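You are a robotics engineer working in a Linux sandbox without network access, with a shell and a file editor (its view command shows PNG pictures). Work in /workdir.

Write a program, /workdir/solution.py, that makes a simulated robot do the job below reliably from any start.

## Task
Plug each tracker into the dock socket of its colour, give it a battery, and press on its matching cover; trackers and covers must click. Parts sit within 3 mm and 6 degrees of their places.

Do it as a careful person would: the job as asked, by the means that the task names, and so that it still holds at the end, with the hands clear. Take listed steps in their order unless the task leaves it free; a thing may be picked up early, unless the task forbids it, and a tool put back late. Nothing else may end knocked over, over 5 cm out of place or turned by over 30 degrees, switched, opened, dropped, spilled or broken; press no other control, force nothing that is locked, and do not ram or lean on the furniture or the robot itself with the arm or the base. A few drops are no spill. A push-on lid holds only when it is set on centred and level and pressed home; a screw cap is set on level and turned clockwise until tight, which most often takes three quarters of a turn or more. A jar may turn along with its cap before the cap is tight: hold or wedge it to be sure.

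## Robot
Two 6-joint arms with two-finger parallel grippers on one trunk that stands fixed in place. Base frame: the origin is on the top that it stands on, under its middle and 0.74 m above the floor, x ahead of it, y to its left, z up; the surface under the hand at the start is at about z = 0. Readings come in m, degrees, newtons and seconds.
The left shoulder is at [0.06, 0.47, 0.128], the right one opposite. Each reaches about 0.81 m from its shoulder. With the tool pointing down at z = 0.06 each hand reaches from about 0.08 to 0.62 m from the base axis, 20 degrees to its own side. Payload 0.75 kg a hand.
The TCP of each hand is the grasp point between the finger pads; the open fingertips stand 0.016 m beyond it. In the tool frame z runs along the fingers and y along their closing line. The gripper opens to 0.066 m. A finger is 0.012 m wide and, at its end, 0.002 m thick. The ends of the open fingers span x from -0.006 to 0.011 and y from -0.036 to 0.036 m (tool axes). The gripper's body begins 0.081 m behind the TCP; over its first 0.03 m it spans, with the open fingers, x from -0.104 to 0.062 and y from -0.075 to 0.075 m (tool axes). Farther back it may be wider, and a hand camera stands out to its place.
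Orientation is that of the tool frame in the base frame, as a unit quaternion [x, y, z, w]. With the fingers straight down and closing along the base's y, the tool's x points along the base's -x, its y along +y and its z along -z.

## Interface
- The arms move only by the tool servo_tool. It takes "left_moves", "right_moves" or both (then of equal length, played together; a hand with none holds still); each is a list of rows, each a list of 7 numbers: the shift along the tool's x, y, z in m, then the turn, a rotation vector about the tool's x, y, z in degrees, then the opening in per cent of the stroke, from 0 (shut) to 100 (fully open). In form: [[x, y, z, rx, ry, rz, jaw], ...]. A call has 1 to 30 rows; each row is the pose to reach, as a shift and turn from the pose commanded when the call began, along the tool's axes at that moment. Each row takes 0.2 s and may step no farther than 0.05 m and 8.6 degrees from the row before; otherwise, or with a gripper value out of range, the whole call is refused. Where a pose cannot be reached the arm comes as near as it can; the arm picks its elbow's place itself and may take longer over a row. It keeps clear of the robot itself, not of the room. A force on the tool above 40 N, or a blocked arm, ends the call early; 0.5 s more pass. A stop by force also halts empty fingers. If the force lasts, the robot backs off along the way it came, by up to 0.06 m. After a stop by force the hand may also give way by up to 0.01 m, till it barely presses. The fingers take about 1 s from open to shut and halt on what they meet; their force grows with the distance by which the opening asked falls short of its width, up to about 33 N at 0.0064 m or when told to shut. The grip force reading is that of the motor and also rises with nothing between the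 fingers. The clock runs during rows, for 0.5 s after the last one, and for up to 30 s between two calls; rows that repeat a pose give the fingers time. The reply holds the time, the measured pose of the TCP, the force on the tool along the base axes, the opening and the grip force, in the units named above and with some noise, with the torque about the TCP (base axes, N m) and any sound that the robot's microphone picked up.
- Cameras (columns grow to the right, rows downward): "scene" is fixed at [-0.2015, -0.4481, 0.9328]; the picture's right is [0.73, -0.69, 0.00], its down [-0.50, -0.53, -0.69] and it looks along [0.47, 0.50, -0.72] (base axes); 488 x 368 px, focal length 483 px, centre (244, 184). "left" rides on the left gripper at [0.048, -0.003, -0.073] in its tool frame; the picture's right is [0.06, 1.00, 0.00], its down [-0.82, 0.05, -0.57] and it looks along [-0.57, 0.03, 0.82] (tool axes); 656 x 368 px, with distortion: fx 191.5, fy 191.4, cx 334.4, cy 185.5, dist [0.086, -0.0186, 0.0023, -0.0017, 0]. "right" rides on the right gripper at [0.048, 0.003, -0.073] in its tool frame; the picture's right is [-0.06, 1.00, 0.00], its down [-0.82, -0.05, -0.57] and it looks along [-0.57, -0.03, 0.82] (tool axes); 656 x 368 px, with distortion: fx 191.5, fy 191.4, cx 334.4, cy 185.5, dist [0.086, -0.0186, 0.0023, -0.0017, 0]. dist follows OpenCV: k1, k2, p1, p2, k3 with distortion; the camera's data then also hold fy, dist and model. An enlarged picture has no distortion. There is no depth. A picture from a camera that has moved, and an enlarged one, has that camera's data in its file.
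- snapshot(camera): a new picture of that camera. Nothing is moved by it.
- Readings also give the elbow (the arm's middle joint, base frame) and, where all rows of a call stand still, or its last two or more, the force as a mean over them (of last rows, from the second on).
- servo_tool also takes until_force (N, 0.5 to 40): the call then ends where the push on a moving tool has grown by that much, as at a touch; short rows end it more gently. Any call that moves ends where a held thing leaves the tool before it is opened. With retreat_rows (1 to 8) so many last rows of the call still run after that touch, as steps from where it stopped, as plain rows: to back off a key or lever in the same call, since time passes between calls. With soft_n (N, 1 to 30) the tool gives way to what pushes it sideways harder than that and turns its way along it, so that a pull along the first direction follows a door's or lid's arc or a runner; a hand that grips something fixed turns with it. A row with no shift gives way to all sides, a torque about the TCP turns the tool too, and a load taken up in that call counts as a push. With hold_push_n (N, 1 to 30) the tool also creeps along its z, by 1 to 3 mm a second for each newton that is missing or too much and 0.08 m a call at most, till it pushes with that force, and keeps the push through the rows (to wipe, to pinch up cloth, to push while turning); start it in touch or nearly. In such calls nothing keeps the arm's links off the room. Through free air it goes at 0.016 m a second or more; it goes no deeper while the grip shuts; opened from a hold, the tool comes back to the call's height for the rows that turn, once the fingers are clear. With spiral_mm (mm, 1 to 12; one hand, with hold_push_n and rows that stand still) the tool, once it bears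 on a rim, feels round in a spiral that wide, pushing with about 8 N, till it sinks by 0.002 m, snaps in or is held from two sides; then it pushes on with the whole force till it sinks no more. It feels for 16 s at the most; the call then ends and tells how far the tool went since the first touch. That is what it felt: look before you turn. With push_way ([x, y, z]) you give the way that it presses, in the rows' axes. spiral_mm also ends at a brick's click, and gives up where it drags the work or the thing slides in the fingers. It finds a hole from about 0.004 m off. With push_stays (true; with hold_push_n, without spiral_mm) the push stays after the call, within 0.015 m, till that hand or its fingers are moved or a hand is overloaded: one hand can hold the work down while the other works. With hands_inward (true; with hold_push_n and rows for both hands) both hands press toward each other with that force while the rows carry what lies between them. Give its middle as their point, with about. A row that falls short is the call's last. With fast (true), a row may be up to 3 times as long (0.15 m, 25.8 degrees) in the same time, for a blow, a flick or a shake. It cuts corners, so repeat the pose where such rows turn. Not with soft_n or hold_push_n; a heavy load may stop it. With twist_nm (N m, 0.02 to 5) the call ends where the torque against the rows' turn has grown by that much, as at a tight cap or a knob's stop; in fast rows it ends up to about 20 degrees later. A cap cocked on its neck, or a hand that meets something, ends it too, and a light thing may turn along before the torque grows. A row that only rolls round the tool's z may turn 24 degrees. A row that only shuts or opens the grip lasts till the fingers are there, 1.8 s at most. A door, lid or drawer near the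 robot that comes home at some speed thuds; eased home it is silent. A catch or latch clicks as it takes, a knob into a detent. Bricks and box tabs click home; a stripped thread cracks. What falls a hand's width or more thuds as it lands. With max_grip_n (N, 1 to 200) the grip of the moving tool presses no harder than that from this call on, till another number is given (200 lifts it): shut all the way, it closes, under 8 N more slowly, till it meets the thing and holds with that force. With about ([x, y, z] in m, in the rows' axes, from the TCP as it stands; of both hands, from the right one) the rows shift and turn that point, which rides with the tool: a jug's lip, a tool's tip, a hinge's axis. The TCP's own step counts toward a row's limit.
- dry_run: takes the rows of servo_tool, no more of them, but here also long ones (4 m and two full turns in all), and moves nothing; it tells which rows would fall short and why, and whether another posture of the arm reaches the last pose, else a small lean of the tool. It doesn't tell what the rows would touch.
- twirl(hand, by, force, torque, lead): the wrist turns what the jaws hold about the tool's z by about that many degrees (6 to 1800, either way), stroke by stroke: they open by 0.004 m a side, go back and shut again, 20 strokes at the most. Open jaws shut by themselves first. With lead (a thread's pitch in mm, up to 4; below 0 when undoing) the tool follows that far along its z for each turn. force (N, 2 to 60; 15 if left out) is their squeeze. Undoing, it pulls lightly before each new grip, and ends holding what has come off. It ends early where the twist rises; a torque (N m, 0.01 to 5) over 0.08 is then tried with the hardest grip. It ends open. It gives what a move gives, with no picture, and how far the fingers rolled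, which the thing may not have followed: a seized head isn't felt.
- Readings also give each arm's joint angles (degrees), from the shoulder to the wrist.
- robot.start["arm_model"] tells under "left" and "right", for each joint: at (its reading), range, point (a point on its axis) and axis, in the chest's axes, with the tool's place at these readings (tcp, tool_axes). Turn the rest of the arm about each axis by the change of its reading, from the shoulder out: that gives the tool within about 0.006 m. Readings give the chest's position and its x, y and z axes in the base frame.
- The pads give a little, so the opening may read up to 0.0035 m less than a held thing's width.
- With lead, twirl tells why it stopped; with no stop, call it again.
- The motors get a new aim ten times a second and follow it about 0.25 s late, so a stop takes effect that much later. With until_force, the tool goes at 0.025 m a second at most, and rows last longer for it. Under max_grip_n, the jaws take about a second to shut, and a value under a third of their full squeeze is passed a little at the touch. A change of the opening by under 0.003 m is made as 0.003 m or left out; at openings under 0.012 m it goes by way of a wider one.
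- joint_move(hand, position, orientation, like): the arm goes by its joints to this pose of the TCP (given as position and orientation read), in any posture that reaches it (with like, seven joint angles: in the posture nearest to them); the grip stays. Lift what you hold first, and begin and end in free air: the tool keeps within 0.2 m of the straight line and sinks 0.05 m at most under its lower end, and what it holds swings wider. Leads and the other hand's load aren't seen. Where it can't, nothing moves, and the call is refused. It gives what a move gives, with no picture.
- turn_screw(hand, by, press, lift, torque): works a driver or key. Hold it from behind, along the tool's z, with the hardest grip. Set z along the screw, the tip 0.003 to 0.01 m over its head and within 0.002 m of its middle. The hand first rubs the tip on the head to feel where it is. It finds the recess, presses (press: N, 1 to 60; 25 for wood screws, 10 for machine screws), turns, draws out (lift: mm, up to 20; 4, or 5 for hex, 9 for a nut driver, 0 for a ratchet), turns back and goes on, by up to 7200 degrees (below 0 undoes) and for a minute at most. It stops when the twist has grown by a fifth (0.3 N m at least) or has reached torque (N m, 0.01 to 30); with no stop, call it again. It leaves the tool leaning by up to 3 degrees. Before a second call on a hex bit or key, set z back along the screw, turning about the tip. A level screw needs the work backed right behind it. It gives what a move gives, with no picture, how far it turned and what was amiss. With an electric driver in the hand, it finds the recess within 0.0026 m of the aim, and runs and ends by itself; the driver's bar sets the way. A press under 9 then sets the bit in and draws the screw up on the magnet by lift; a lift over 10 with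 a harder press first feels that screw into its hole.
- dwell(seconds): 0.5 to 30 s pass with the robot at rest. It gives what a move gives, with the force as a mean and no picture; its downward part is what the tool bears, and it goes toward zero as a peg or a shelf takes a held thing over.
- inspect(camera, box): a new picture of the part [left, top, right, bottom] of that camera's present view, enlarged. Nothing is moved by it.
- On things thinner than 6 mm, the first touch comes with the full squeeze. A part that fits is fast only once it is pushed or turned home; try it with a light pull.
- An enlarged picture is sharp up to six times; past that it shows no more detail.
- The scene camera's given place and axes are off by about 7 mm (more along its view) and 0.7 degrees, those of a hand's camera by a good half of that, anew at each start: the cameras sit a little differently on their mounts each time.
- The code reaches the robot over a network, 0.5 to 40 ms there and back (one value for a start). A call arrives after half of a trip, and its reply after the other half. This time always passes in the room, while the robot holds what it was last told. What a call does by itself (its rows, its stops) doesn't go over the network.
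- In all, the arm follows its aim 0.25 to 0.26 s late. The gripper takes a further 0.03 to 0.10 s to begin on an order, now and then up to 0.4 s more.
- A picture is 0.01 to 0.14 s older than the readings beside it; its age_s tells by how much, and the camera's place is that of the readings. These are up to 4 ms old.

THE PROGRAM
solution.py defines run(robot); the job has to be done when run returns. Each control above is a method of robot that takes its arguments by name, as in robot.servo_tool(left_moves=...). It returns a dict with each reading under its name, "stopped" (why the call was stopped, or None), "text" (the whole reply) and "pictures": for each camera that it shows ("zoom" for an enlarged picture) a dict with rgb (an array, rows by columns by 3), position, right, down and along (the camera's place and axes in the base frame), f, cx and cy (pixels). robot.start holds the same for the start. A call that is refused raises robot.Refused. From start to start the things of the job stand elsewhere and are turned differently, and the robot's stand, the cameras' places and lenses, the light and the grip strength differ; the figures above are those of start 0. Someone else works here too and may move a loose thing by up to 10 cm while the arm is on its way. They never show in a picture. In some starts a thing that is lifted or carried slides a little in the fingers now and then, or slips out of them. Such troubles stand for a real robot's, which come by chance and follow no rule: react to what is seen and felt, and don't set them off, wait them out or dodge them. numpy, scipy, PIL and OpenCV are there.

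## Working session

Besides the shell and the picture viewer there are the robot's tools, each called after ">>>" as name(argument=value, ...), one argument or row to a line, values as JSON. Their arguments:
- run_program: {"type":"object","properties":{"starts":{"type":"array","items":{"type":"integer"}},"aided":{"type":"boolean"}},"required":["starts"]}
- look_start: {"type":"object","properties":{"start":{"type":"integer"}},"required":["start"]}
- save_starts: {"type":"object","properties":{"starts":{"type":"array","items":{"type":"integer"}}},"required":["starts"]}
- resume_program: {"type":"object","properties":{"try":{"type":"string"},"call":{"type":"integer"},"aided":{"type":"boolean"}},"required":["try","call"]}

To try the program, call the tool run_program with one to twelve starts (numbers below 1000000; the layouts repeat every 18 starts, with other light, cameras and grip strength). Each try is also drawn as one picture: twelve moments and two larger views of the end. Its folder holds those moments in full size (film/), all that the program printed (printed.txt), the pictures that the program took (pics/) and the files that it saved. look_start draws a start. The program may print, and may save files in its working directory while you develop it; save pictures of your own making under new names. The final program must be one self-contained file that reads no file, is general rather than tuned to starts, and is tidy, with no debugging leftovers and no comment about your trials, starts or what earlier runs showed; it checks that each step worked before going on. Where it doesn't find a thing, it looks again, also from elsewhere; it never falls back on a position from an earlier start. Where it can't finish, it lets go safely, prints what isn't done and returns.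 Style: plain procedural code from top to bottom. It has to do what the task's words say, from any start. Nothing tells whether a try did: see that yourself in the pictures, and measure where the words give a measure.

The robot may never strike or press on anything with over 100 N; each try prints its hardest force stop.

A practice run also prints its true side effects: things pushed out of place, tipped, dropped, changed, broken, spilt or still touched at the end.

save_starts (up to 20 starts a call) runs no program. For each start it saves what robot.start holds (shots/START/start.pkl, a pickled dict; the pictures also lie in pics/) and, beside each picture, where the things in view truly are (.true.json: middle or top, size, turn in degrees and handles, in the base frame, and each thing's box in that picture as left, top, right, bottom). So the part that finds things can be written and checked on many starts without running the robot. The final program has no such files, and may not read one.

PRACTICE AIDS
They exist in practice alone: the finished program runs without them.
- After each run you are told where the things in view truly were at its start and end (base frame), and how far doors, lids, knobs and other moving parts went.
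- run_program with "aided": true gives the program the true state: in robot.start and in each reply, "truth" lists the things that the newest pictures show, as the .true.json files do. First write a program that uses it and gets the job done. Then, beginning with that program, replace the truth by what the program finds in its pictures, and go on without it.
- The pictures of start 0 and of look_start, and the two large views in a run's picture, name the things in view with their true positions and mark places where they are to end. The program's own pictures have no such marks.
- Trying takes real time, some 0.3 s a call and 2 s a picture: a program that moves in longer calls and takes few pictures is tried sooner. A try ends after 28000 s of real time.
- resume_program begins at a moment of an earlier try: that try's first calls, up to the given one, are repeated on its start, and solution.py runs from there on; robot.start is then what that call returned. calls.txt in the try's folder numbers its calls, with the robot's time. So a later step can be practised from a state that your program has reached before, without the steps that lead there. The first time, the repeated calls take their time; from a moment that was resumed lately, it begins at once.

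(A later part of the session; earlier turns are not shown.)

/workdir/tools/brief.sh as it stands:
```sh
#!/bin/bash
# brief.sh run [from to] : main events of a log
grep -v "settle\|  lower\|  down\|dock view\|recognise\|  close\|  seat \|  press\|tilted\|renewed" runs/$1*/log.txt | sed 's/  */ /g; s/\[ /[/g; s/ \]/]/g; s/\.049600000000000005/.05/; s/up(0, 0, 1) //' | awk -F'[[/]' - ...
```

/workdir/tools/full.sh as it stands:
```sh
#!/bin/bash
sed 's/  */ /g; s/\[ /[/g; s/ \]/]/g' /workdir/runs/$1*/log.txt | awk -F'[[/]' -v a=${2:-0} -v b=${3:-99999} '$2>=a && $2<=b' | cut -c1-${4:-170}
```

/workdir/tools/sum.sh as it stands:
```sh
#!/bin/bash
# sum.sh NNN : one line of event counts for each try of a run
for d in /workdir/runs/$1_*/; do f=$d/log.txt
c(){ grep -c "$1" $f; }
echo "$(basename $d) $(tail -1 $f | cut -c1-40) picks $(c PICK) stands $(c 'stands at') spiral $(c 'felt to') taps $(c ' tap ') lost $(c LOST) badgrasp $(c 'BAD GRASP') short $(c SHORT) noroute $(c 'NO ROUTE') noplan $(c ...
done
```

```bash
cd /workdir; mkdir -p backup && cp -r src backup/src_026; tools/sum.sh 026 | cut -c1-175; for s in 110 109 111; do echo "== $s"; tools/brief.sh 026_start$s 0 9999 135 | grep -B3 -A2 "passed its"; done
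```

```text
026_start108 [915/149] real 1168 cpu 112 picks 13 stands 7 spiral 3 taps 3 lost 0 badgrasp 0 short 0 noroute 0 noplan 0 fstop 0 seated 9 | All three trackers are plugged in, w
026_start109 [964/158] real 1258 cpu 134 picks 14 stands 7 spiral 5 taps 3 lost 0 badgrasp 0 short 0 noroute 0 noplan 0 fstop 1 seated 9 | All three trackers are plugged in, w
026_start110 [1213/185] real 1521 cpu 162 picks 18 stands 7 spiral 3 taps 3 lost 0 badgrasp 0 short 0 noroute 0 noplan 0 fstop 5 seated 12 | All three trackers are plugged in,
026_start111 [1107/171] real 1435 cpu 135 picks 16 stands 8 spiral 4 taps 7 lost 0 badgrasp 0 short 0 noroute 0 noplan 0 fstop 1 seated 9 | All three trackers are plugged in, 
026_start112 [931/151] real 1220 cpu 124 picks 14 stands 6 spiral 3 taps 3 lost 0 badgrasp 0 short 0 noroute 0 noplan 0 fstop 0 seated 9 | All three trackers are plugged in, w
026_start113 [1061/173] real 1421 cpu 183 picks 18 stands 8 spiral 3 taps 11 lost 0 badgrasp 0 short 0 noroute 0 noplan 0 fstop 0 seated 9 | All three trackers are plugged in,
026_start115 [1046/160] real 1361 cpu 146 picks 15 stands 7 spiral 4 taps 3 lost 0 badgrasp 0 short 0 noroute 0 noplan 0 fstop 0 seated 9 | All three trackers are plugged in, 
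026_start124 [1057/164] real 1388 cpu 122 picks 14 stands 9 spiral 7 taps 4 lost 0 badgrasp 0 short 0 noroute 0 noplan 0 fstop 0 seated 9 | All three trackers are plugged in, 
== 110
[398/82] grip tra or [331. -0. 36.] a0.72 r0.92 v0.89 m1240 ok [-0.1 0.4 0.2 -0.5 -0.1 -0.2] 0.0492
[398/82] entered? [1. 0.8 1. 0.6 -0.5 0.]
[422/83] seated tra or [329. -1. 35.] a0.69 r0.88 v1.00 m1200 ok [-0.8 0.4 0.6 -0.2 2.5 -0.]
[459/83] !! the force on the tool passed its limit at 43 
[462/84] seated tra or [329. -1. 35.] a0.69 r0.87 v1.00 m1163 ok [-0.6 0.3 0.5 -0.1 2.6 0.]
[491/84] !! the force on the tool passed its limit at 46 
[494/85] seated tra or [329. -1. 35.] a0.68 r0.87 v1.00 m1154 ok [-0.6 0.4 0.4 0. 2.6 0.1]
[517/85] !! the force on the tool passed its limit at 50 
[519/85] PICK tracker orange left [0.33 -0.] (0, 0, 1) w 0.05 lean 3.0 cost 0.6 1
[547/88] !! pop
--
[1166/183] miss [0.8 0.6 -1.2] 0.5
[1181/184] grip cov or [327. 1. 69.] a0.95 r1.00 v0.91 m1985 ok [0. 0.1 -0. -0.1 0.1 -0.] 0.0488
[1181/184] miss [2.5 -2.2 0.7] 0.4
[1201/184] !! the force on the tool passed its limit at 40 
[1201/184] stands at [1.6 -0.1 5.9 -0.3 -0.2 -0.1]
[1202/184] !! snap the force on the tool passed its limit at 40 
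[1202/184] spiral [' tool went since the first touch: [-0.0008, 0.0021, -0.0065]']
[1202/184] felt to [1. 0.5 -0.8 -0.7 -0.1 0.2]
== 109
[761/131] grip cov or [342. -51. 71.] a0.78 r0.98 v0.91 m1474 ok [1.1 0.3 -1. -0.6 1.1 -0.8] 0.0267
[761/131] miss [-0.3 0.8 -1.9] 1.5
[769/131] stands at [0.5 -1.8 7.3 -1.7 0.7 0.5]
[770/131] !! the force on the tool passed its limit at 40 
[770/131] spiral [' left tool went since the first touch: [0.001, -0.0001, 0.0]']
[770/131] felt to [1.3 -2.2 7.4 -1.3 0.9 0.4]
== 111
[831/139] grip cov or [280. -1. 69.] a0.96 r1.00 v0.88 m2019 ok [0. -0. -0. 0.3 0.1 0.3] 0.0488
[831/139] miss [0.8 0.1 0.8] 0.9
[837/139] stands at [-0.1 0.7 6. 0.1 0.4 -0.9]
[838/139] !! the force on the tool passed its limit at 40 
[838/139] spiral [' tool went since the first touch: [-0.0053, 0.0008, -0.0006]']
[838/139] felt to [-5.2 0.6 5.5 -1.3 -0.1 -0.6]
```

```bash
cd /workdir && ls && wc -l src/* && tools/full.sh 026_start110 370 425 220
```

```text
backup
exp
pics
runs
shots
solution.py
src
start0
tools
view
  116 src/a_geom.py
   85 src/b_model.py
  176 src/c_vision.py
   69 src/d_kin.py
  219 src/e_arm.py
  103 src/f_dock.py
  200 src/g_find.py
  277 src/h_plan.py
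  100 src/i_survey.py
  284 src/j_handle.py
   74 src/k_main.py
 1703 total
[373/78] grip tra or [142. -200. 59.] up(0, 0, 1) a1.00 r0.94 v0.89 m2694 ok [-0.8 -0.6 0.4 0.2 0.2 -0.1] 0.0492
[373/78] deliver 0 [0.33 -0. 0.04] 0.0
[376/79] grip tra or [330. -2. 82.] up(0, 0, 1) a0.98 r0.95 v0.89 m2126 ok [0.1 -0. -0.1 -0.1 0.1 -0.] 0.0492
[379/80] grip tra or [329. -1. 59.] up(0, 0, 1) a0.96 r0.95 v0.89 m1988 ok [-0.1 -0.1 0.1 -0.2 -0. -0.1] 0.0492
[379/80] seat [0.3 0.1 0.2 0.1 0.1 0.1] 0.96 644
[379/80] miss [1.1 0.3 -8.] 0.2
[379/80] settle [1. 0.3 -8.1] [-0. 0. 0.]
[381/80] settle [3. -1.8 -2.] [-0. 0. 0.]
[383/80] settle [0.9 -0.1 1.7] [0. 0. 0.]
[385/80] settle [0.1 -0.4 -1.] [0. 0. 0.]
[386/81] grip tra or [329. -1. 52.] up(0, 0, 1) a0.99 r0.95 v0.89 m1628 ok [0. -0.1 -0. 0.3 -0. 0.2] 0.0492
[386/81] seat [0.2 0. 0.1 0.1 0.1 0.] 0.94 523
[386/81] miss [0.4 -0.4 -0.8] 0.5
[388/81] lower 0.5 13.9 [1.8 2.7 4.1]
[390/81] lower -0.1 10.5 [0.4 2.2 5.4]
[392/81] lower 0.9 8.7 [-2.1 -1.4 9.]
[394/81] lower 3.7 8.7 [2.1 6.3 13.6]
[396/81] lower 6.5 8.7 [5.3 9.7 17.1]
[396/81] stands at [1.6 0.9 10. -0.2 -0.3 -0.2]
[397/81] !! it sank and bears again, or is held from two 
[397/81] spiral ['tool went since the first touch: [-0.0004, -0.0006, -0.0091]']
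[397/81] felt to [1.1 0.5 0.9 0.1 -0.5 -0.1]
[398/82] grip tra or [331. -0. 36.] up(0, 0, 1) a0.72 r0.92 v0.89 m1240 ok [-0.1 0.4 0.2 -0.5 -0.1 -0.2] 0.0492
[398/82] entered? [1. 0.8 1. 0.6 -0.5 0.]
[400/82] press [0.1 0. 0. 0.1 0. -0.1] [8.8 14.3 11.5] 1
[402/82] press [0.1 -0.2 -0.1 0.3 0. -0.1] [7.9 12.3 13.6] 1
[404/82] press [0.1 -0.3 -0.2 0.6 -0.1 -0.1] [5.8 9.9 16.6] 1
[406/82] press [0.1 -0.4 -0.3 0.7 -0.2 -0.1] [3.9 6.1 19.] 1
[408/82] press [0.1 -0.5 -0.4 0.8 -0.2 -0.1] [-4.9 -8.5 17.7] 1
[410/82] press [0.1 -0.5 -0.5 0.9 -0.3 -0.2] [-2.6 -4.8 22.9] 1
[412/82] press [0.4 -0.7 -0.4 1. -0.5 -0.2] [-1.2 -3. 28.1] 1
[414/82] press [0.4 -0.5 -1.9 1.3 -0.7 -0.] [-0.3 -2.5 30.1] 1
[416/82] press [0.5 -0.6 -2. 1.5 -0.8 -0.] [-6.5 -12.6 33.1] 1
[422/83] tilted tra or [329. -1. 35.] up(0, 0, 1) a0.69 r0.88 v1.00 m1200 ok | tra or [328. -1. 35.] up(0, 0, 1) a0.69 r0.88 v1.00 m1191 ok [-0.4 0. 0.1 0.1 0.9 0.]
[422/83] seated tra or [329. -1. 35.] up(0, 0, 1) a0.69 r0.88 v1.00 m1200 ok [-0.8 0.4 0.6 -0.2 2.5 -0.]
[425/83] settle [-2.9 -3.6 -17.4] [-1.5 0.8 -0.1]
```

```bash
cd /workdir && cat src/j_handle.py src/k_main.py
```

```text
# ---------------------------------------------------------------- taking and setting down

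def rise(robot, hand, height=HOVER):
    return glide(robot, hand, shifted(tool(hand), UP * height), 0.012)


def let_go(robot, hand):
    """Opens the fingers no wider than there is room for, and lifts them clear."""
    arm = ARMS[hand]
    part, arm["held"] = arm["held"], None
    grip(robot, hand, best_opening(hand, tool(hand), part["width"], obstacles(part))[0])
    rise(robot, hand)


def still_held(robot, hand):
    """Tells whether the part is still between the fingers; if not, looks where it has fallen."""
    arm = ARMS[hand]
    if arm["held"] and arm["width"] < arm["held"]["width"] - 0.006:
        log("  LOST", arm["width"], tool(hand)[:3, 3])  #D
        forget(arm["held"])
        arm["held"] = None
        rise(robot, hand, max(0.2 - tool(hand)[2, 3], 0.02))
        grip(robot, hand, 0.066)
        notice(robot, hand)
    return arm["held"] is not None


def put_down(robot, hand):
    """Lowers whatever the hand holds until it bears on something, and lets go."""
    if still_held(robot, hand):
        lower(robot, hand, 0.3)
        let_go(robot, hand)


def measure_grip(robot, hand, also=()):
    """Finds how the part sits in the fingers, where it may have slid or swung; gives the picture."""
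    part = ARMS[hand]["held"]
    view = look(robot, hand, np.vstack([apply(part["T"], corners_of(part)), *also]), 0.014)
    hand_pose, others = view["tool"], bodies(part)
    guess = hand_pose @ part["grip"]
    found = evidence(view, middle_of(part), part["colour"], 0.001, part)
    options = {"reach": 0.004, "slack": ((0.01, 0.002, 0.01), (2.0, 20.0, 2.0)), "axes": hand_pose[:3, :3]}
    best = weigh(view, part, guess, found, others, **options)
    if best["agree"] < 0.75 or best["right"] < 0.9 or apart(best["T"], guess)[0] > 0.002:
        best["merit"] *= 1.04
        for angle, sag in itertools.product((0, -15, 15, -32, 32), (0.0, 0.005, 0.01)):
            swung = hand_pose @ pose(TIP) @ spin(y=angle) @ pose(-TIP) @ part["grip"]
            other = weigh(view, part, shifted(swung, -UP * sag), found, others, **options)
            best = max(best, other, key=quality)
    log("  grip", brief(best), err(inverse(hand_pose) @ best["T"], part["grip"]).round(1), ARMS[hand]["width"])  #D
    mark(view, best, others)  #D
    part["grip"], part["T"] = inverse(hand_pose) @ best["T"], best["T"]
    return view


def confirm(robot, hand, part):
    """Looks whether a part lies as it was thought to, with nothing new beside it, and takes its exact pose."""
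    point = middle_of(part)
    found = recognise(look(robot, hand, point[None], 0.05), point, part["colour"], part)
    if not found:
        forget(part)
        rise(robot, hand, 0.08)
        notice(robot, hand)
        return False
    same = alike(found, part)
    part["kind"], part["T"] = found["kind"], found["T"]
    return not notice(robot, hand, point) and same


def pick(robot, part, move):
    """Takes a part as planned; tells whether the hand has it."""
    hand, grasp = move["hand"], move["grasp"]
    arm = ARMS[hand]
    arm["jaw"] = best_opening(hand, part["T"] @ grasp, move["width"], obstacles(part))[0] / 0.00066
    if not visit(robot, hand, shifted(part["T"] @ grasp, UP * HOVER)) or not confirm(robot, hand, part):
        return False
    glide(robot, hand, shifted(part["T"] @ grasp, UP * 0.028), 0.01)
    settle(robot, hand, shifted(part["T"] @ grasp, UP * 0.022), TIP, 0.002)
    view = look(robot, hand, apply(part["T"], corners_of(part)), 0.02)
    seen = weigh(view, part, part["T"], evidence(view, middle_of(part), part["colour"], 0.001, part), bodies(part),
                 reach=0.003, slack=((0.01, 0.01, 0.004), (0.7, 0.7, 5.0)))
    log("  close", brief(seen), err(seen["T"], part["T"]).round(1))  #D
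    mark(view, seen, bodies(part))  #D
    if seen["right"] < 0.6:
        rise(robot, hand, 0.03)
        return False
    part["T"] = seen["T"]
    for height in (0.012, 0.004, 0.0, 0.0, 0.0):
        miss = apply(part["T"] @ grasp, TIP) + UP * height - apply(tool(hand), TIP)
        log("    down", (miss * 1000).round(1), arm["force"])  #D
        if height == 0 and miss[2] > -0.0012 or not nudge(robot, hand, miss):
            break
    if apply(tool(hand), TIP)[2] < apply(part["T"] @ grasp, TIP)[2] + 0.004:
        grip(robot, hand, 0)
    if not -0.004 < arm["width"] - move["width"] < 0.003 or arm["jaw"] > 0:
        log("  BAD GRASP", arm["width"], move["width"])  #D
        grip(robot, hand, max(arm["width"], move["width"]) + 0.008)
        rise(robot, hand)
        return False
    part["grip"], part["width"], arm["held"] = inverse(tool(hand)) @ part["T"], move["width"], part
    part["grip"][1, 3] = inverse(grasp)[1, 3]
    for double in loose_parts(part["kind"], part["colour"]):
        if double is not part and (part["kind"] != "battery" or length(middle_of(double) - middle_of(part)) < 0.012):
            forget(double)
    rise(robot, hand)
    return still_held(robot, hand)


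def set_down(robot, hand, target):
    """Stands the held part on the table right under it."""
    part = ARMS[hand]["held"]
    glide(robot, hand, shifted(target, UP * 0.016) @ inverse(part["grip"]), 0.01)
    if still_held(robot, hand):
        measure_grip(robot, hand)
        settle(robot, hand, shifted(target, UP * 0.007) @ inverse(part["grip"]), part["grip"][:3, 3], 0.003)
        lower(robot, hand, 0.016)
    if still_held(robot, hand):
        part["T"] = pose([*part["T"][:2, 3], target[2, 3]], target[:3, :3])
        lying = part["T"]
        let_go(robot, hand)
        part["T"] = lying


# ---------------------------------------------------------------- fitting

def seen_seat(view, target, part):
    """The seat as this picture has it, from the edges of the dock and of what is fitted in it."""
    solids = dock_solids(WORLD["sockets"])
    for other in WORLD["fitted"]:
        solids += [solid(*np.split(apply(inverse(WORLD["dock"]) @ other["T"], s["corners"]) / MM, 2), s["paint"]) for s in solids_of(other)]
    held = [(part["T"], solids_of(part))]
    dock, agree, count = fit(view, WORLD["dock"], solids, held, reach=0.003, slack=((0.003, 0.003, 0.0015), 0.3))
    log("  seat", err(dock @ inverse(WORLD["dock"]) @ target, target).round(1), round(agree, 2), count)  #D
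    VIEWS[-1]["fits"].append((dock, solids, held))  #D
    return dock @ inverse(WORLD["dock"]) @ target if agree > 0.5 and count > 40 else target


def line_up(robot, hand, target):
    """Brings the held part just over the mouth of its seat; gives the seat as seen from there, or None."""
    part = ARMS[hand]["held"]
    over = UP * (ENTRY[part["kind"]] + 0.004)
    mouth = np.array([0, 0, corners_of(part)[:, 2].min()])
    glide(robot, hand, shifted(target, over + UP * 0.01) @ inverse(part["grip"]), 0.01)
    for look_number in range(3):
        if not still_held(robot, hand):
            return None
        view = measure_grip(robot, hand, [apply(target, grid((-0.035, -0.03, 0), (0.035, 0.03, 0), 1))])
        seen = seen_seat(view, target, part)
        goal = shifted(seen, over)
        miss, angle = apply(goal, mouth) - apply(part["T"], mouth), apart(goal, part["T"])[1]
        log("  miss", (miss * 1000).round(1), round(angle, 1))  #D
        if look_number and length(miss[:2]) < 0.0009 and abs(miss[2]) < 0.0025 and angle < 2:
            break
        if angle > 8 or not settle(robot, hand, goal @ inverse(part["grip"]), apply(part["grip"], mouth), 0.0006):
            return None
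    return seen


def push_with_tips(robot, hand, part, target, limit, step):
    """Presses on the top of a part that stands in its seat, with the fingertips."""
    top = apply(target, [0, 0, corners_of(part)[:, 2].max()])
    grip(robot, hand, max(part["width"] - 0.012, 0))
    goal = shifted(tool(hand), top + UP * 0.011 - apply(tool(hand), TIP))
    glide(robot, hand, shifted(goal, UP * 0.008), 0.01)
    settle(robot, hand, goal, TIP, 0.001)
    lower(robot, hand, 0.014)
    press(robot, hand, 0.012, limit, step)
    rise(robot, hand, 0.035)


def seated(robot, hand, part, target):
    """Looks whether a part that was let go sits on its seat; takes the pose that it has."""
    view = look(robot, hand, apply(target, corners_of(part)), 0.03)
    part["T"] = target
    found = evidence(view, middle_of(part), part["colour"], 0.001, part)
    tries = [weigh(view, part, shifted(target, UP * height), found, bodies(part), reach=0.003, slack=((0.002, 0.002, 0.006), 2.0))
             for height in (0.0, 0.005, 0.01)]
    best = or_tilted(view, max(tries, key=quality), [part], found, bodies(part))
    part["T"] = best["T"]
    log("  seated", brief(best), err(best["T"], target).round(1))  #D
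    mark(view, best, bodies(part))  #D
    off = (best["T"] - target)[:3, 3]
    return best["right"] > 0.7 and best["agree"] > 0.3 and length(off[:2]) < 0.0035 and off[2] < 0.002 and apart(best["T"], target)[1] < 6


def entered(robot, hand, seen):
    """Tells whether the held part has sunk into its seat, and not just slid or swung in the fingers."""
    part = ARMS[hand]["held"]
    level = seen[2, 3] + ENTRY[part["kind"]] - (0.0055 if part["kind"] == "battery" else 0.0035)
    if part["T"][2, 3] < level:
        measure_grip(robot, hand)
        log("  entered?", err(part["T"], seen).round(1))  #D
    return part["T"][2, 3] < level and apart(part["T"], seen)[1] < 5.5


def tap_in(robot, hand, seen, spread):
    """Sets a battery down lightly on its slot, here and there; tells whether it went in."""
    part, free = ARMS[hand]["held"], (sag(hand), ARMS[hand]["force"][2])
    hover, drift = ARMS[hand]["aim"], np.zeros(3)
    for number in range(8):
        if number:
            aside = spread * np.sqrt(number / 7) * np.array([np.cos(2.4 * number), np.sin(2.4 * number), 0])
            if apart(part["T"], seen)[1] > 4 or not arrive(robot, hand, shifted(hover, aside + drift - UP * 0.007), 0.013):
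                break
            drift += (0.3 * (seen[:3, 3] + aside - part["T"][:3, 3])) * [1, 1, 0]
        lower(robot, hand, part["T"][2, 3] - seen[2, 3] - 0.004, 0.0035, free)
        log("  tap", err(part["T"], seen).round(1))  #D
        if entered(robot, hand, seen):
            return True
    return False


def slide_in(robot, hand, seen):
    """Lowers the held part on its seat and feels round if it bears on the rim; tells whether it went in."""
    part, clicks = ARMS[hand]["held"], WORLD["clicks"]
    lower(robot, hand, part["T"][2, 3] - seen[2, 3] - 0.001)
    log("  stands at", err(part["T"], seen).round(1))  #D
    if WORLD["clicks"] > clicks or entered(robot, hand, seen):
        return True
    if apart(part["T"], seen)[1] > 4:
        return False
    feel_in(robot, hand, 6 if part["kind"] == "battery" else 20)
    log("  felt to", err(part["T"], seen).round(1))  #D
    return WORLD["clicks"] > clicks or entered(robot, hand, seen)


def insert(robot, hand, target):
    """Sets the held part into its seat and presses it home; tells whether it is fitted."""
    part = ARMS[hand]["held"]
    kind, clicks = part["kind"], WORLD["clicks"]
    for attempt in range(4):
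        seen = line_up(robot, hand, target)
        if seen is None:
            rise(robot, hand, 0.03)
            return False
        tapping = kind == "battery" and attempt % 2 == 0
        if tap_in(robot, hand, seen, 0.001 + 0.0004 * attempt) if tapping else slide_in(robot, hand, seen):
            break
        rise(robot, hand, 0.02)
    else:
        return False
    if kind != "battery" and WORLD["clicks"] == clicks:
        press(robot, hand, part["T"][2, 3] - seen[2, 3] + 0.004, 33)
    else:
        nudge(robot, hand, UP * 0.005)
    let_go(robot, hand)
    for step in (0.004, 0.01, 0.02):
        home = seated(robot, hand, part, target)
        if WORLD["clicks"] > clicks or home and kind == "battery":
            return True
        if length((part["T"] - target)[:2, 3]) > 0.003 or apart(part["T"], target)[1] > 7:
            return False
        push_with_tips(robot, hand, part, target, 12 if kind == "battery" else 60, step)
    return WORLD["clicks"] > clicks


def deliver(robot, hand, goals):
    """Carries the held part to a seat, or else to a place on its way there; gives the seat's number if it was fitted."""
    part = ARMS[hand]["held"]
    for attempt in range(6):
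        if not still_held(robot, hand):
            return None
        measure_grip(robot, hand)
        move = plan(part, goals, hand, direct=attempt < 3)
        if move is None:
            break
        log(" deliver", move["goal"], move["target"][:3, 3].round(3), round(move["cost"], 1))  #D
        hold = part["grip"]
        if not visit(robot, hand, shifted(move["target"], UP * HOVER) @ inverse(hold)) or not still_held(robot, hand):
            continue
        measure_grip(robot, hand)
        if apart(hold, part["grip"])[1] > 6:
            continue
        if move["goal"] is not None:
            checkpoint(robot, "insert", hand=hand, target=move["target"])  #D
            if insert(robot, hand, move["target"]):
                part["T"] = move["target"]
                return move["goal"]
        elif not notice(robot, hand, move["target"][:3, 3]):
            set_down(robot, hand, move["target"])
    put_down(robot, hand)
    return None


# ---------------------------------------------------------------- the job

PATIENCE = 5000


def install(robot, kind, colours):
    """Fits one part of this kind at one of these sockets; gives that socket's colour, or None."""
    sockets = [(colour, turned) for colour in colours for turned in ((0,) if kind == "tracker" else (0, 180))]
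    goals = [seat(kind, colour) @ spin(z=turned) for colour, turned in sockets]
    looked_afresh, WORLD["failed"] = False, []
    for _ in range(14):
        checkpoint(robot, kind)  #D
        if WORLD["time"] > PATIENCE or not search(robot, lambda: bool(loose_parts(kind, colours[0]))):
            return None
        parts = loose_parts(kind, colours[0])
        near = [part for part in WORLD["parts"] if any(length((part["T"] - goal)[:2, 3]) < 0.045 for goal in goals)]
        moves = [(plan(part, goals), part) for part in parts]
        move, part = min(moves, key=lambda pair: pair[0]["cost"] - 20 * any(pair[1] is p for p in near) if pair[0] else np.inf)
        if move is None:
            log("NO PLAN", kind, colours)  #D
            if looked_afresh:
                return None
            looked_afresh = True
            for part in parts + near:
                forget(part)
            continue
        log("PICK", kind, part["colour"], move["hand"], part["T"][:2, 3].round(3), up_axis(part["T"]), "w", round(move["width"], 3), "lean", np.degrees(np.arccos(-(part["T"] @ move["grasp"])[2, 2])).round(), "cost", round(move["cost"], 1), len(move["steps"]) // 2)  #D
        taken = pick(robot, part, move)
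        number = deliver(robot, move["hand"], goals) if taken else None
        if number is not None:
            forget(part)
            WORLD["fitted"].append(part)
            return sockets[number][0]
        if not taken or move["goal"] is not None:
            WORLD["failed"].append((move["hand"], move["grasp"]))
    return None


def work(robot, done):
    """Does the steps that are still open: the trackers, then their batteries, then their covers."""
    for colour in COLOURS:
        if colour not in done["tracker"] and install(robot, "tracker", [colour]):
            done["tracker"].append(colour)
    for _ in COLOURS:
        empty = [colour for colour in done["tracker"] if colour not in done["battery"]]
        colour = install(robot, "battery", empty) if empty else None
        if colour is None:
            break
        done["battery"].append(colour)
    for colour in done["battery"]:
        if colour not in done["cover"] and install(robot, "cover", [colour]):
            done["cover"].append(colour)


def run(robot):
    for hand in HANDS:
        ARMS[hand] = learn_arm(robot, hand)
    note(robot.start)
    done = {"tracker": [], "battery": [], "cover": []}
    WORLD["done"] = done  #D
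    try:
        if set_up(robot):
            survey(robot)
            work(robot, done)
            work(robot, done)
    except robot.Refused as refusal:
        print("The robot refused a call:", refusal)
    for hand in HANDS:
        put_down(robot, hand)
        stow(robot, hand)
    missing = [f"{colour} {kind}" for kind in done for colour in COLOURS if colour not in done[kind]]
    print("Not done: " + ", ".join(missing) if missing else "All three trackers are plugged in, with battery and cover.")
```

```bash
cd /workdir && ls runs/026_start110* ; sed -n 390,425p runs/026_start110*/calls.txt | cut -c1-260; cat src/e_arm.py
```

```text
calls.txt
ck_1000.pkl
ck_1029.pkl
ck_103.pkl
ck_1069.pkl
ck_1095.pkl
ck_1131.pkl
ck_1160.pkl
ck_148.pkl
ck_190.pkl
ck_214.pkl
ck_266.pkl
ck_307.pkl
ck_350.pkl
ck_376.pkl
ck_519.pkl
ck_551.pkl
ck_592.pkl
ck_599.pkl
ck_648.pkl
ck_695.pkl
ck_721.pkl
ck_764.pkl
ck_786.pkl
ck_826.pkl
ck_855.pkl
ck_891.pkl
ck_925.pkl
ck_956.pkl
film
film.png
log.txt
pics
printed.txt
solution.py
state.pkl
390 411.3 s servo_tool
391 411.3 s dry_run
392 412.3 s servo_tool
393 412.3 s dry_run
394 413.3 s servo_tool
395 413.3 s dry_run
396 414.3 s servo_tool
397 417.7 s servo_tool
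398 417.7 s inspect
399 420.5 s dry_run
400 421.8 s servo_tool
401 421.9 s dry_run
402 423.2 s servo_tool
403 423.2 s dry_run
404 424.6 s servo_tool
405 424.6 s dry_run
406 426.0 s servo_tool
407 426.0 s dry_run
408 427.4 s servo_tool
409 427.4 s dry_run
410 428.8 s servo_tool
411 428.8 s dry_run
412 430.1 s servo_tool
413 430.2 s dry_run
414 431.5 s servo_tool
415 431.6 s dry_run
416 432.9 s servo_tool
417 433.0 s dry_run
418 434.5 s servo_tool
419 435.7 s servo_tool
420 435.7 s dry_run
421 437.5 s servo_tool
422 437.5 s inspect
423 441.1 s servo_tool
424 441.2 s dry_run
425 442.1 s servo_tool


# ---------------------------------------------------------------- moving and looking

DEAD_BAND = np.array([0.06, 0.2, 0.25, 0.2, 0.25, 0.25])
BACKLASH = np.array([0.6, -2.9, -1.0, 0.8, 1.1, 0.7])


def note(reply):
    """Keeps the readings of a reply and counts the clicks heard."""
    for hand, arm in ARMS.items():
        arm["read"] = pose(reply[hand + "_position"], Rotation.from_quat(reply[hand + "_orientation"]).as_matrix())
        arm["width"], arm["force"] = reply[hand + "_width"], np.array(reply[hand + "_force"])
        arm["joints"] = list(reply[hand + "_joint angles"])
        if arm["held"]:
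            arm["held"]["T"] = tool(hand) @ arm["held"]["grip"]
    WORLD["time"] = reply["t"]
    WORLD["clicks"] += sum("snap" in line or "click" in line for line in reply["text"].splitlines() if line.startswith("heard"))
    return reply


def angles(hand):
    return joints(hand, ARMS[hand]["read"])


def tool(hand):
    return placed(hand, angles(hand))


def rows_to(hand, poses):
    arm = ARMS[hand]
    steps = [inverse(arm["aim"]) @ T for T in poses]
    return [[float(x) for x in (*D[:3, 3], *turn_of(D), arm["jaw"])] for D in steps]


def falls_short(robot, hand, rows):
    """Tells whether the arm would stop short of the last row, for want of reach or to keep clear of itself."""
    listed = re.search(r"short: row ([\d, ]+)", robot.dry_run(**{hand + "_moves": rows})["text"])
    return bool(listed) and str(len(rows)) in listed[1].replace(",", " ").split()


def play(robot, hand, poses, **options):
    """Sends commanded poses, one a row; tells whether the arm has followed them to the end."""
    arm = ARMS[hand]
    for first in range(0, len(poses), 20):
        some = poses[first:first + 20]
        rows = rows_to(hand, some)
        short = some[-1] is not arm["aim"] and falls_short(robot, hand, rows)
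        if short: log("  SHORT", angles(hand).round(), joints(hand, some[-1]).round())  #D
        reply = note(robot.servo_tool(**{hand + "_moves": rows}, **options))
        if short or reply["stopped"] or "spiral_mm" in options:
            arm["aim"], arm["sure"] = shifted(arm["read"], UP * 0.004), False
            return False
        arm["aim"] = some[-1]
    return True


def renew_aim(robot, hand):
    """After a stop the commanded pose is known only roughly; in free air, this sets it afresh."""
    arm = ARMS[hand]
    aim = forward(hand, angles(hand) - arm["lag"].mean(0))
    try:
        reply = note(robot.joint_move(hand=hand, position=aim[:3, 3].tolist(), like=arm["joints"],
                                      orientation=Rotation.from_matrix(aim[:3, :3]).as_quat().tolist()))
    except robot.Refused:
        log("  REFUSED renew")  #D
        return
    log("  renewed", err(aim, arm["aim"]).round(1), err(arm["read"], aim).round(1))  #D
    arm["aim"], arm["sure"] = aim, not reply["stopped"]


def joint_path(hand, a, b, stride=0.04):
    """Joint angles from a to b, close enough together to be rows."""
    dense = forward(hand, np.linspace(a, b, 21))
    way = np.linalg.norm(np.diff(dense[:, :3, 3], axis=0), axis=1).max() * 20
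    roll = np.degrees(Rotation.from_matrix(np.swapaxes(dense[:-1, :3, :3], 1, 2) @ dense[1:, :3, :3]).magnitude()).max() * 20
    return np.linspace(a, b, 1 + int(np.ceil(max(way / stride, roll / 8.0, 1))))[1:]


def straight_path(A, B, stride):
    way, roll = apart(A, B)
    count = int(np.ceil(max(way / stride, roll / 8.0, 1)))
    return [between(A, B, k / count) for k in range(1, count + 1)]


def command(robot, hand, path, rest=1):
    """Follows joint angles; each joint is asked for as much more as it lags in its direction."""
    arm = ARMS[hand]
    asked, before = joints(hand, arm["aim"]), angles(hand)
    start, poses = before, [arm["aim"]]
    for q in path:
        moves = np.abs(q - before) > DEAD_BAND
        asked = np.where(moves, q - np.where(q > before, arm["lag"][0], arm["lag"][1]), asked)
        before = np.where(moves, q, before)
        poses += straight_path(poses[-1], forward(hand, asked), 0.049)
    if not play(robot, hand, poses[1:] + poses[-1:] * rest):
        return False
    lag, moved = angles(hand) - asked, angles(hand) - start
    last = path[-1] - (path[-2] if len(path) > 1 else start)
    for k, sign in enumerate((1, -1)):
        shown = (sign * last > DEAD_BAND) & ((sign * moved > 0.15) | (sign * (lag - arm["lag"][k]) < 0)) & arm["sure"]
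        arm["lag"][k] += np.where(shown, 0.6 * np.clip(lag - arm["lag"][k], -1.5, 1.5), 0)
    return True


def glide(robot, hand, goal, stride):
    """Moves the tool in a straight line."""
    return command(robot, hand, posture(hand, np.array(straight_path(tool(hand), goal, stride))))


def corrected(hand, shift, twist=(0, 0, 0)):
    """The commanded pose after the tool has been shifted and turned a little."""
    arm, here = ARMS[hand], tool(hand)
    ends = forward(hand, posture(hand, np.array([here, shifted(here, shift)])))[:, :3, 3]
    return pose(arm["aim"][:3, 3] + ends[1] - ends[0], turn(twist) @ arm["aim"][:3, :3])


def nudge(robot, hand, shift, stride=0.004):
    goal = corrected(hand, shift)
    return play(robot, hand, straight_path(ARMS[hand]["aim"], goal, stride) + [goal])


def arrive(robot, hand, goal, drop=0.009):
    """Backs every joint off and comes down to a commanded pose, so that friction acts the same way each time."""
    top = shifted(goal, UP * drop)
    back = forward(hand, joints(hand, top) + BACKLASH)
    poses = straight_path(ARMS[hand]["aim"], back, 0.045) + [back] + straight_path(back, top, 0.02)
    return play(robot, hand, poses + straight_path(top, goal, 0.0032) + [goal])


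def settle(robot, hand, goal, spot, within):
    """Corrects the command until this point of the tool frame is where the goal has it; gives up where it is held up."""
    for step in range(7):
        here = tool(hand)
        twist = turn_of(goal[:3, :3] @ here[:3, :3].T)
        twist *= step != 1 and length(twist) > 0.7
        miss = apply(goal, spot) - apply(pose(here[:3, 3], turn(twist) @ here[:3, :3]), spot)
        log("    settle", (miss * 1000).round(1), twist.round(1))  #D
        if step and length(miss[:2]) < within and abs(miss[2]) < max(0.0015, within) and length(twist) < 1.1:
            return True
        if step > 2 and miss[2] < -0.006:
            return False
        miss -= np.clip(0.4 * miss, -0.0003, 0.0003)
        miss[2] = max(miss[2], 0.88 * miss[2])
        if not arrive(robot, hand, corrected(hand, miss, twist)):
            return False
    return True


def sag(hand):
    """How far the tool is under its command."""
    return ARMS[hand]["aim"][2, 3] - ARMS[hand]["read"][2, 3]


def lower(robot, hand, depth, give=0.004, free=None):
    """Lowers the tool in small steps until it has gone this deep, or bears on something and falls short by about give."""
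    arm, floor = ARMS[hand], tool(hand)[2, 3] - depth
    most, least = free or (sag(hand), arm["force"][2])
    while tool(hand)[2, 3] > floor and most - sag(hand) < give and arm["force"][2] - least < 2000 * give:
        if not nudge(robot, hand, -UP * 0.0028):
            break
        most, least = max(most, sag(hand) - 0.001), max(least, min(arm["force"][2], least + 1.0))
        log("    lower", round((most - sag(hand)) * 1000, 1), round((tool(hand)[2, 3] - floor) * 1000, 1), arm["force"])  #D


def feel_in(robot, hand, push):
    """Feels round for the opening under a part that bears on a rim, and pushes it in."""
    down = [float(x) for x in tool(hand)[:3, :3].T @ -UP]
    play(robot, hand, [ARMS[hand]["aim"]] * 3, hold_push_n=push, spiral_mm=4, push_way=down)
    log("    spiral", [line[-60:] for line in robot.last["text"].splitlines() if not line.startswith(("left", "right", "chest", "t:", "stop", "heard"))])  #D


def press(robot, hand, give, limit, step=0.004):
    """Pushes down ever harder until something clicks, gives way too far or the force is at its limit, then eases off."""
    arm = ARMS[hand]
    aim, read, clicks = arm["aim"], arm["read"], WORLD["clicks"]
    for _ in range(int(0.07 / step)):
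        if not nudge(robot, hand, -UP * step, stride=step / 2):
            return
        log("    press", err(arm["read"], read).round(1), arm["force"], WORLD["clicks"])  #D
        if WORLD["clicks"] > clicks or read[2, 3] - arm["read"][2, 3] > give or length(arm["force"]) > limit:
            break
    eased = shifted(aim, arm["read"][:3, 3] - read[:3, 3] + UP * 0.005)
    play(robot, hand, straight_path(arm["aim"], eased, 0.01) + [eased])


def grip(robot, hand, width):
    arm = ARMS[hand]
    arm["jaw"] = float(np.clip(100 * width / 0.066, 0, 100))
    play(robot, hand, [arm["aim"]] * 2)


def frame_for(picture, camera, points, margin):
    """The box of a camera's picture that holds these points."""
    rows, columns = picture["rgb"].shape[:2]
    if points is None:
        return [0, 0, columns, rows]
    p = apply(inverse(camera), points)
    flat = np.clip(p[:, :2] / np.maximum(p[:, 2:], 0.01), -1.8, 1.8)
    square = np.minimum((flat ** 2).sum(1, keepdims=True), 3.5)
    k1, k2 = picture.get("dist", (0, 0))[:2]
    pixels = flat * (1 + k1 * square + k2 * square ** 2) * picture["f"] + [picture["cx"], picture["cy"]]
    half = np.maximum(np.ptp(pixels, axis=0) / 2 + margin * picture["f"] / max(p[:, 2].mean(), 0.05), 25)
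    half = np.minimum(np.maximum(half, half[::-1] * [1.0, 0.5]), [columns / 2, rows / 2])
    middle = np.clip((pixels.min(0) + pixels.max(0)) / 2, half, [columns, rows] - half)
    return [int(x) for x in (*(middle - half), *(middle + half))]


def look(robot, hand, points=None, margin=0.015):
    """An undistorted picture of a hand's camera, enlarged round these points."""
    arm = ARMS[hand]
    box = frame_for(arm["lens"], tool(hand) @ arm["mount"], points, margin)
    view = view_of(robot.inspect(camera=hand, box=box)["pictures"]["zoom"], arm["tint"])
    view["joints"] = joints(hand, view["T"] @ inverse(arm["camera"]))
    view["tool"] = placed(hand, view["joints"])
    view["T"] = view["tool"] @ arm["mount"]
    view["fingers"] = [(view["tool"], finger_solids(arm["width"], margin=0.8))]
    keep(view, hand)  #D
    return view
```

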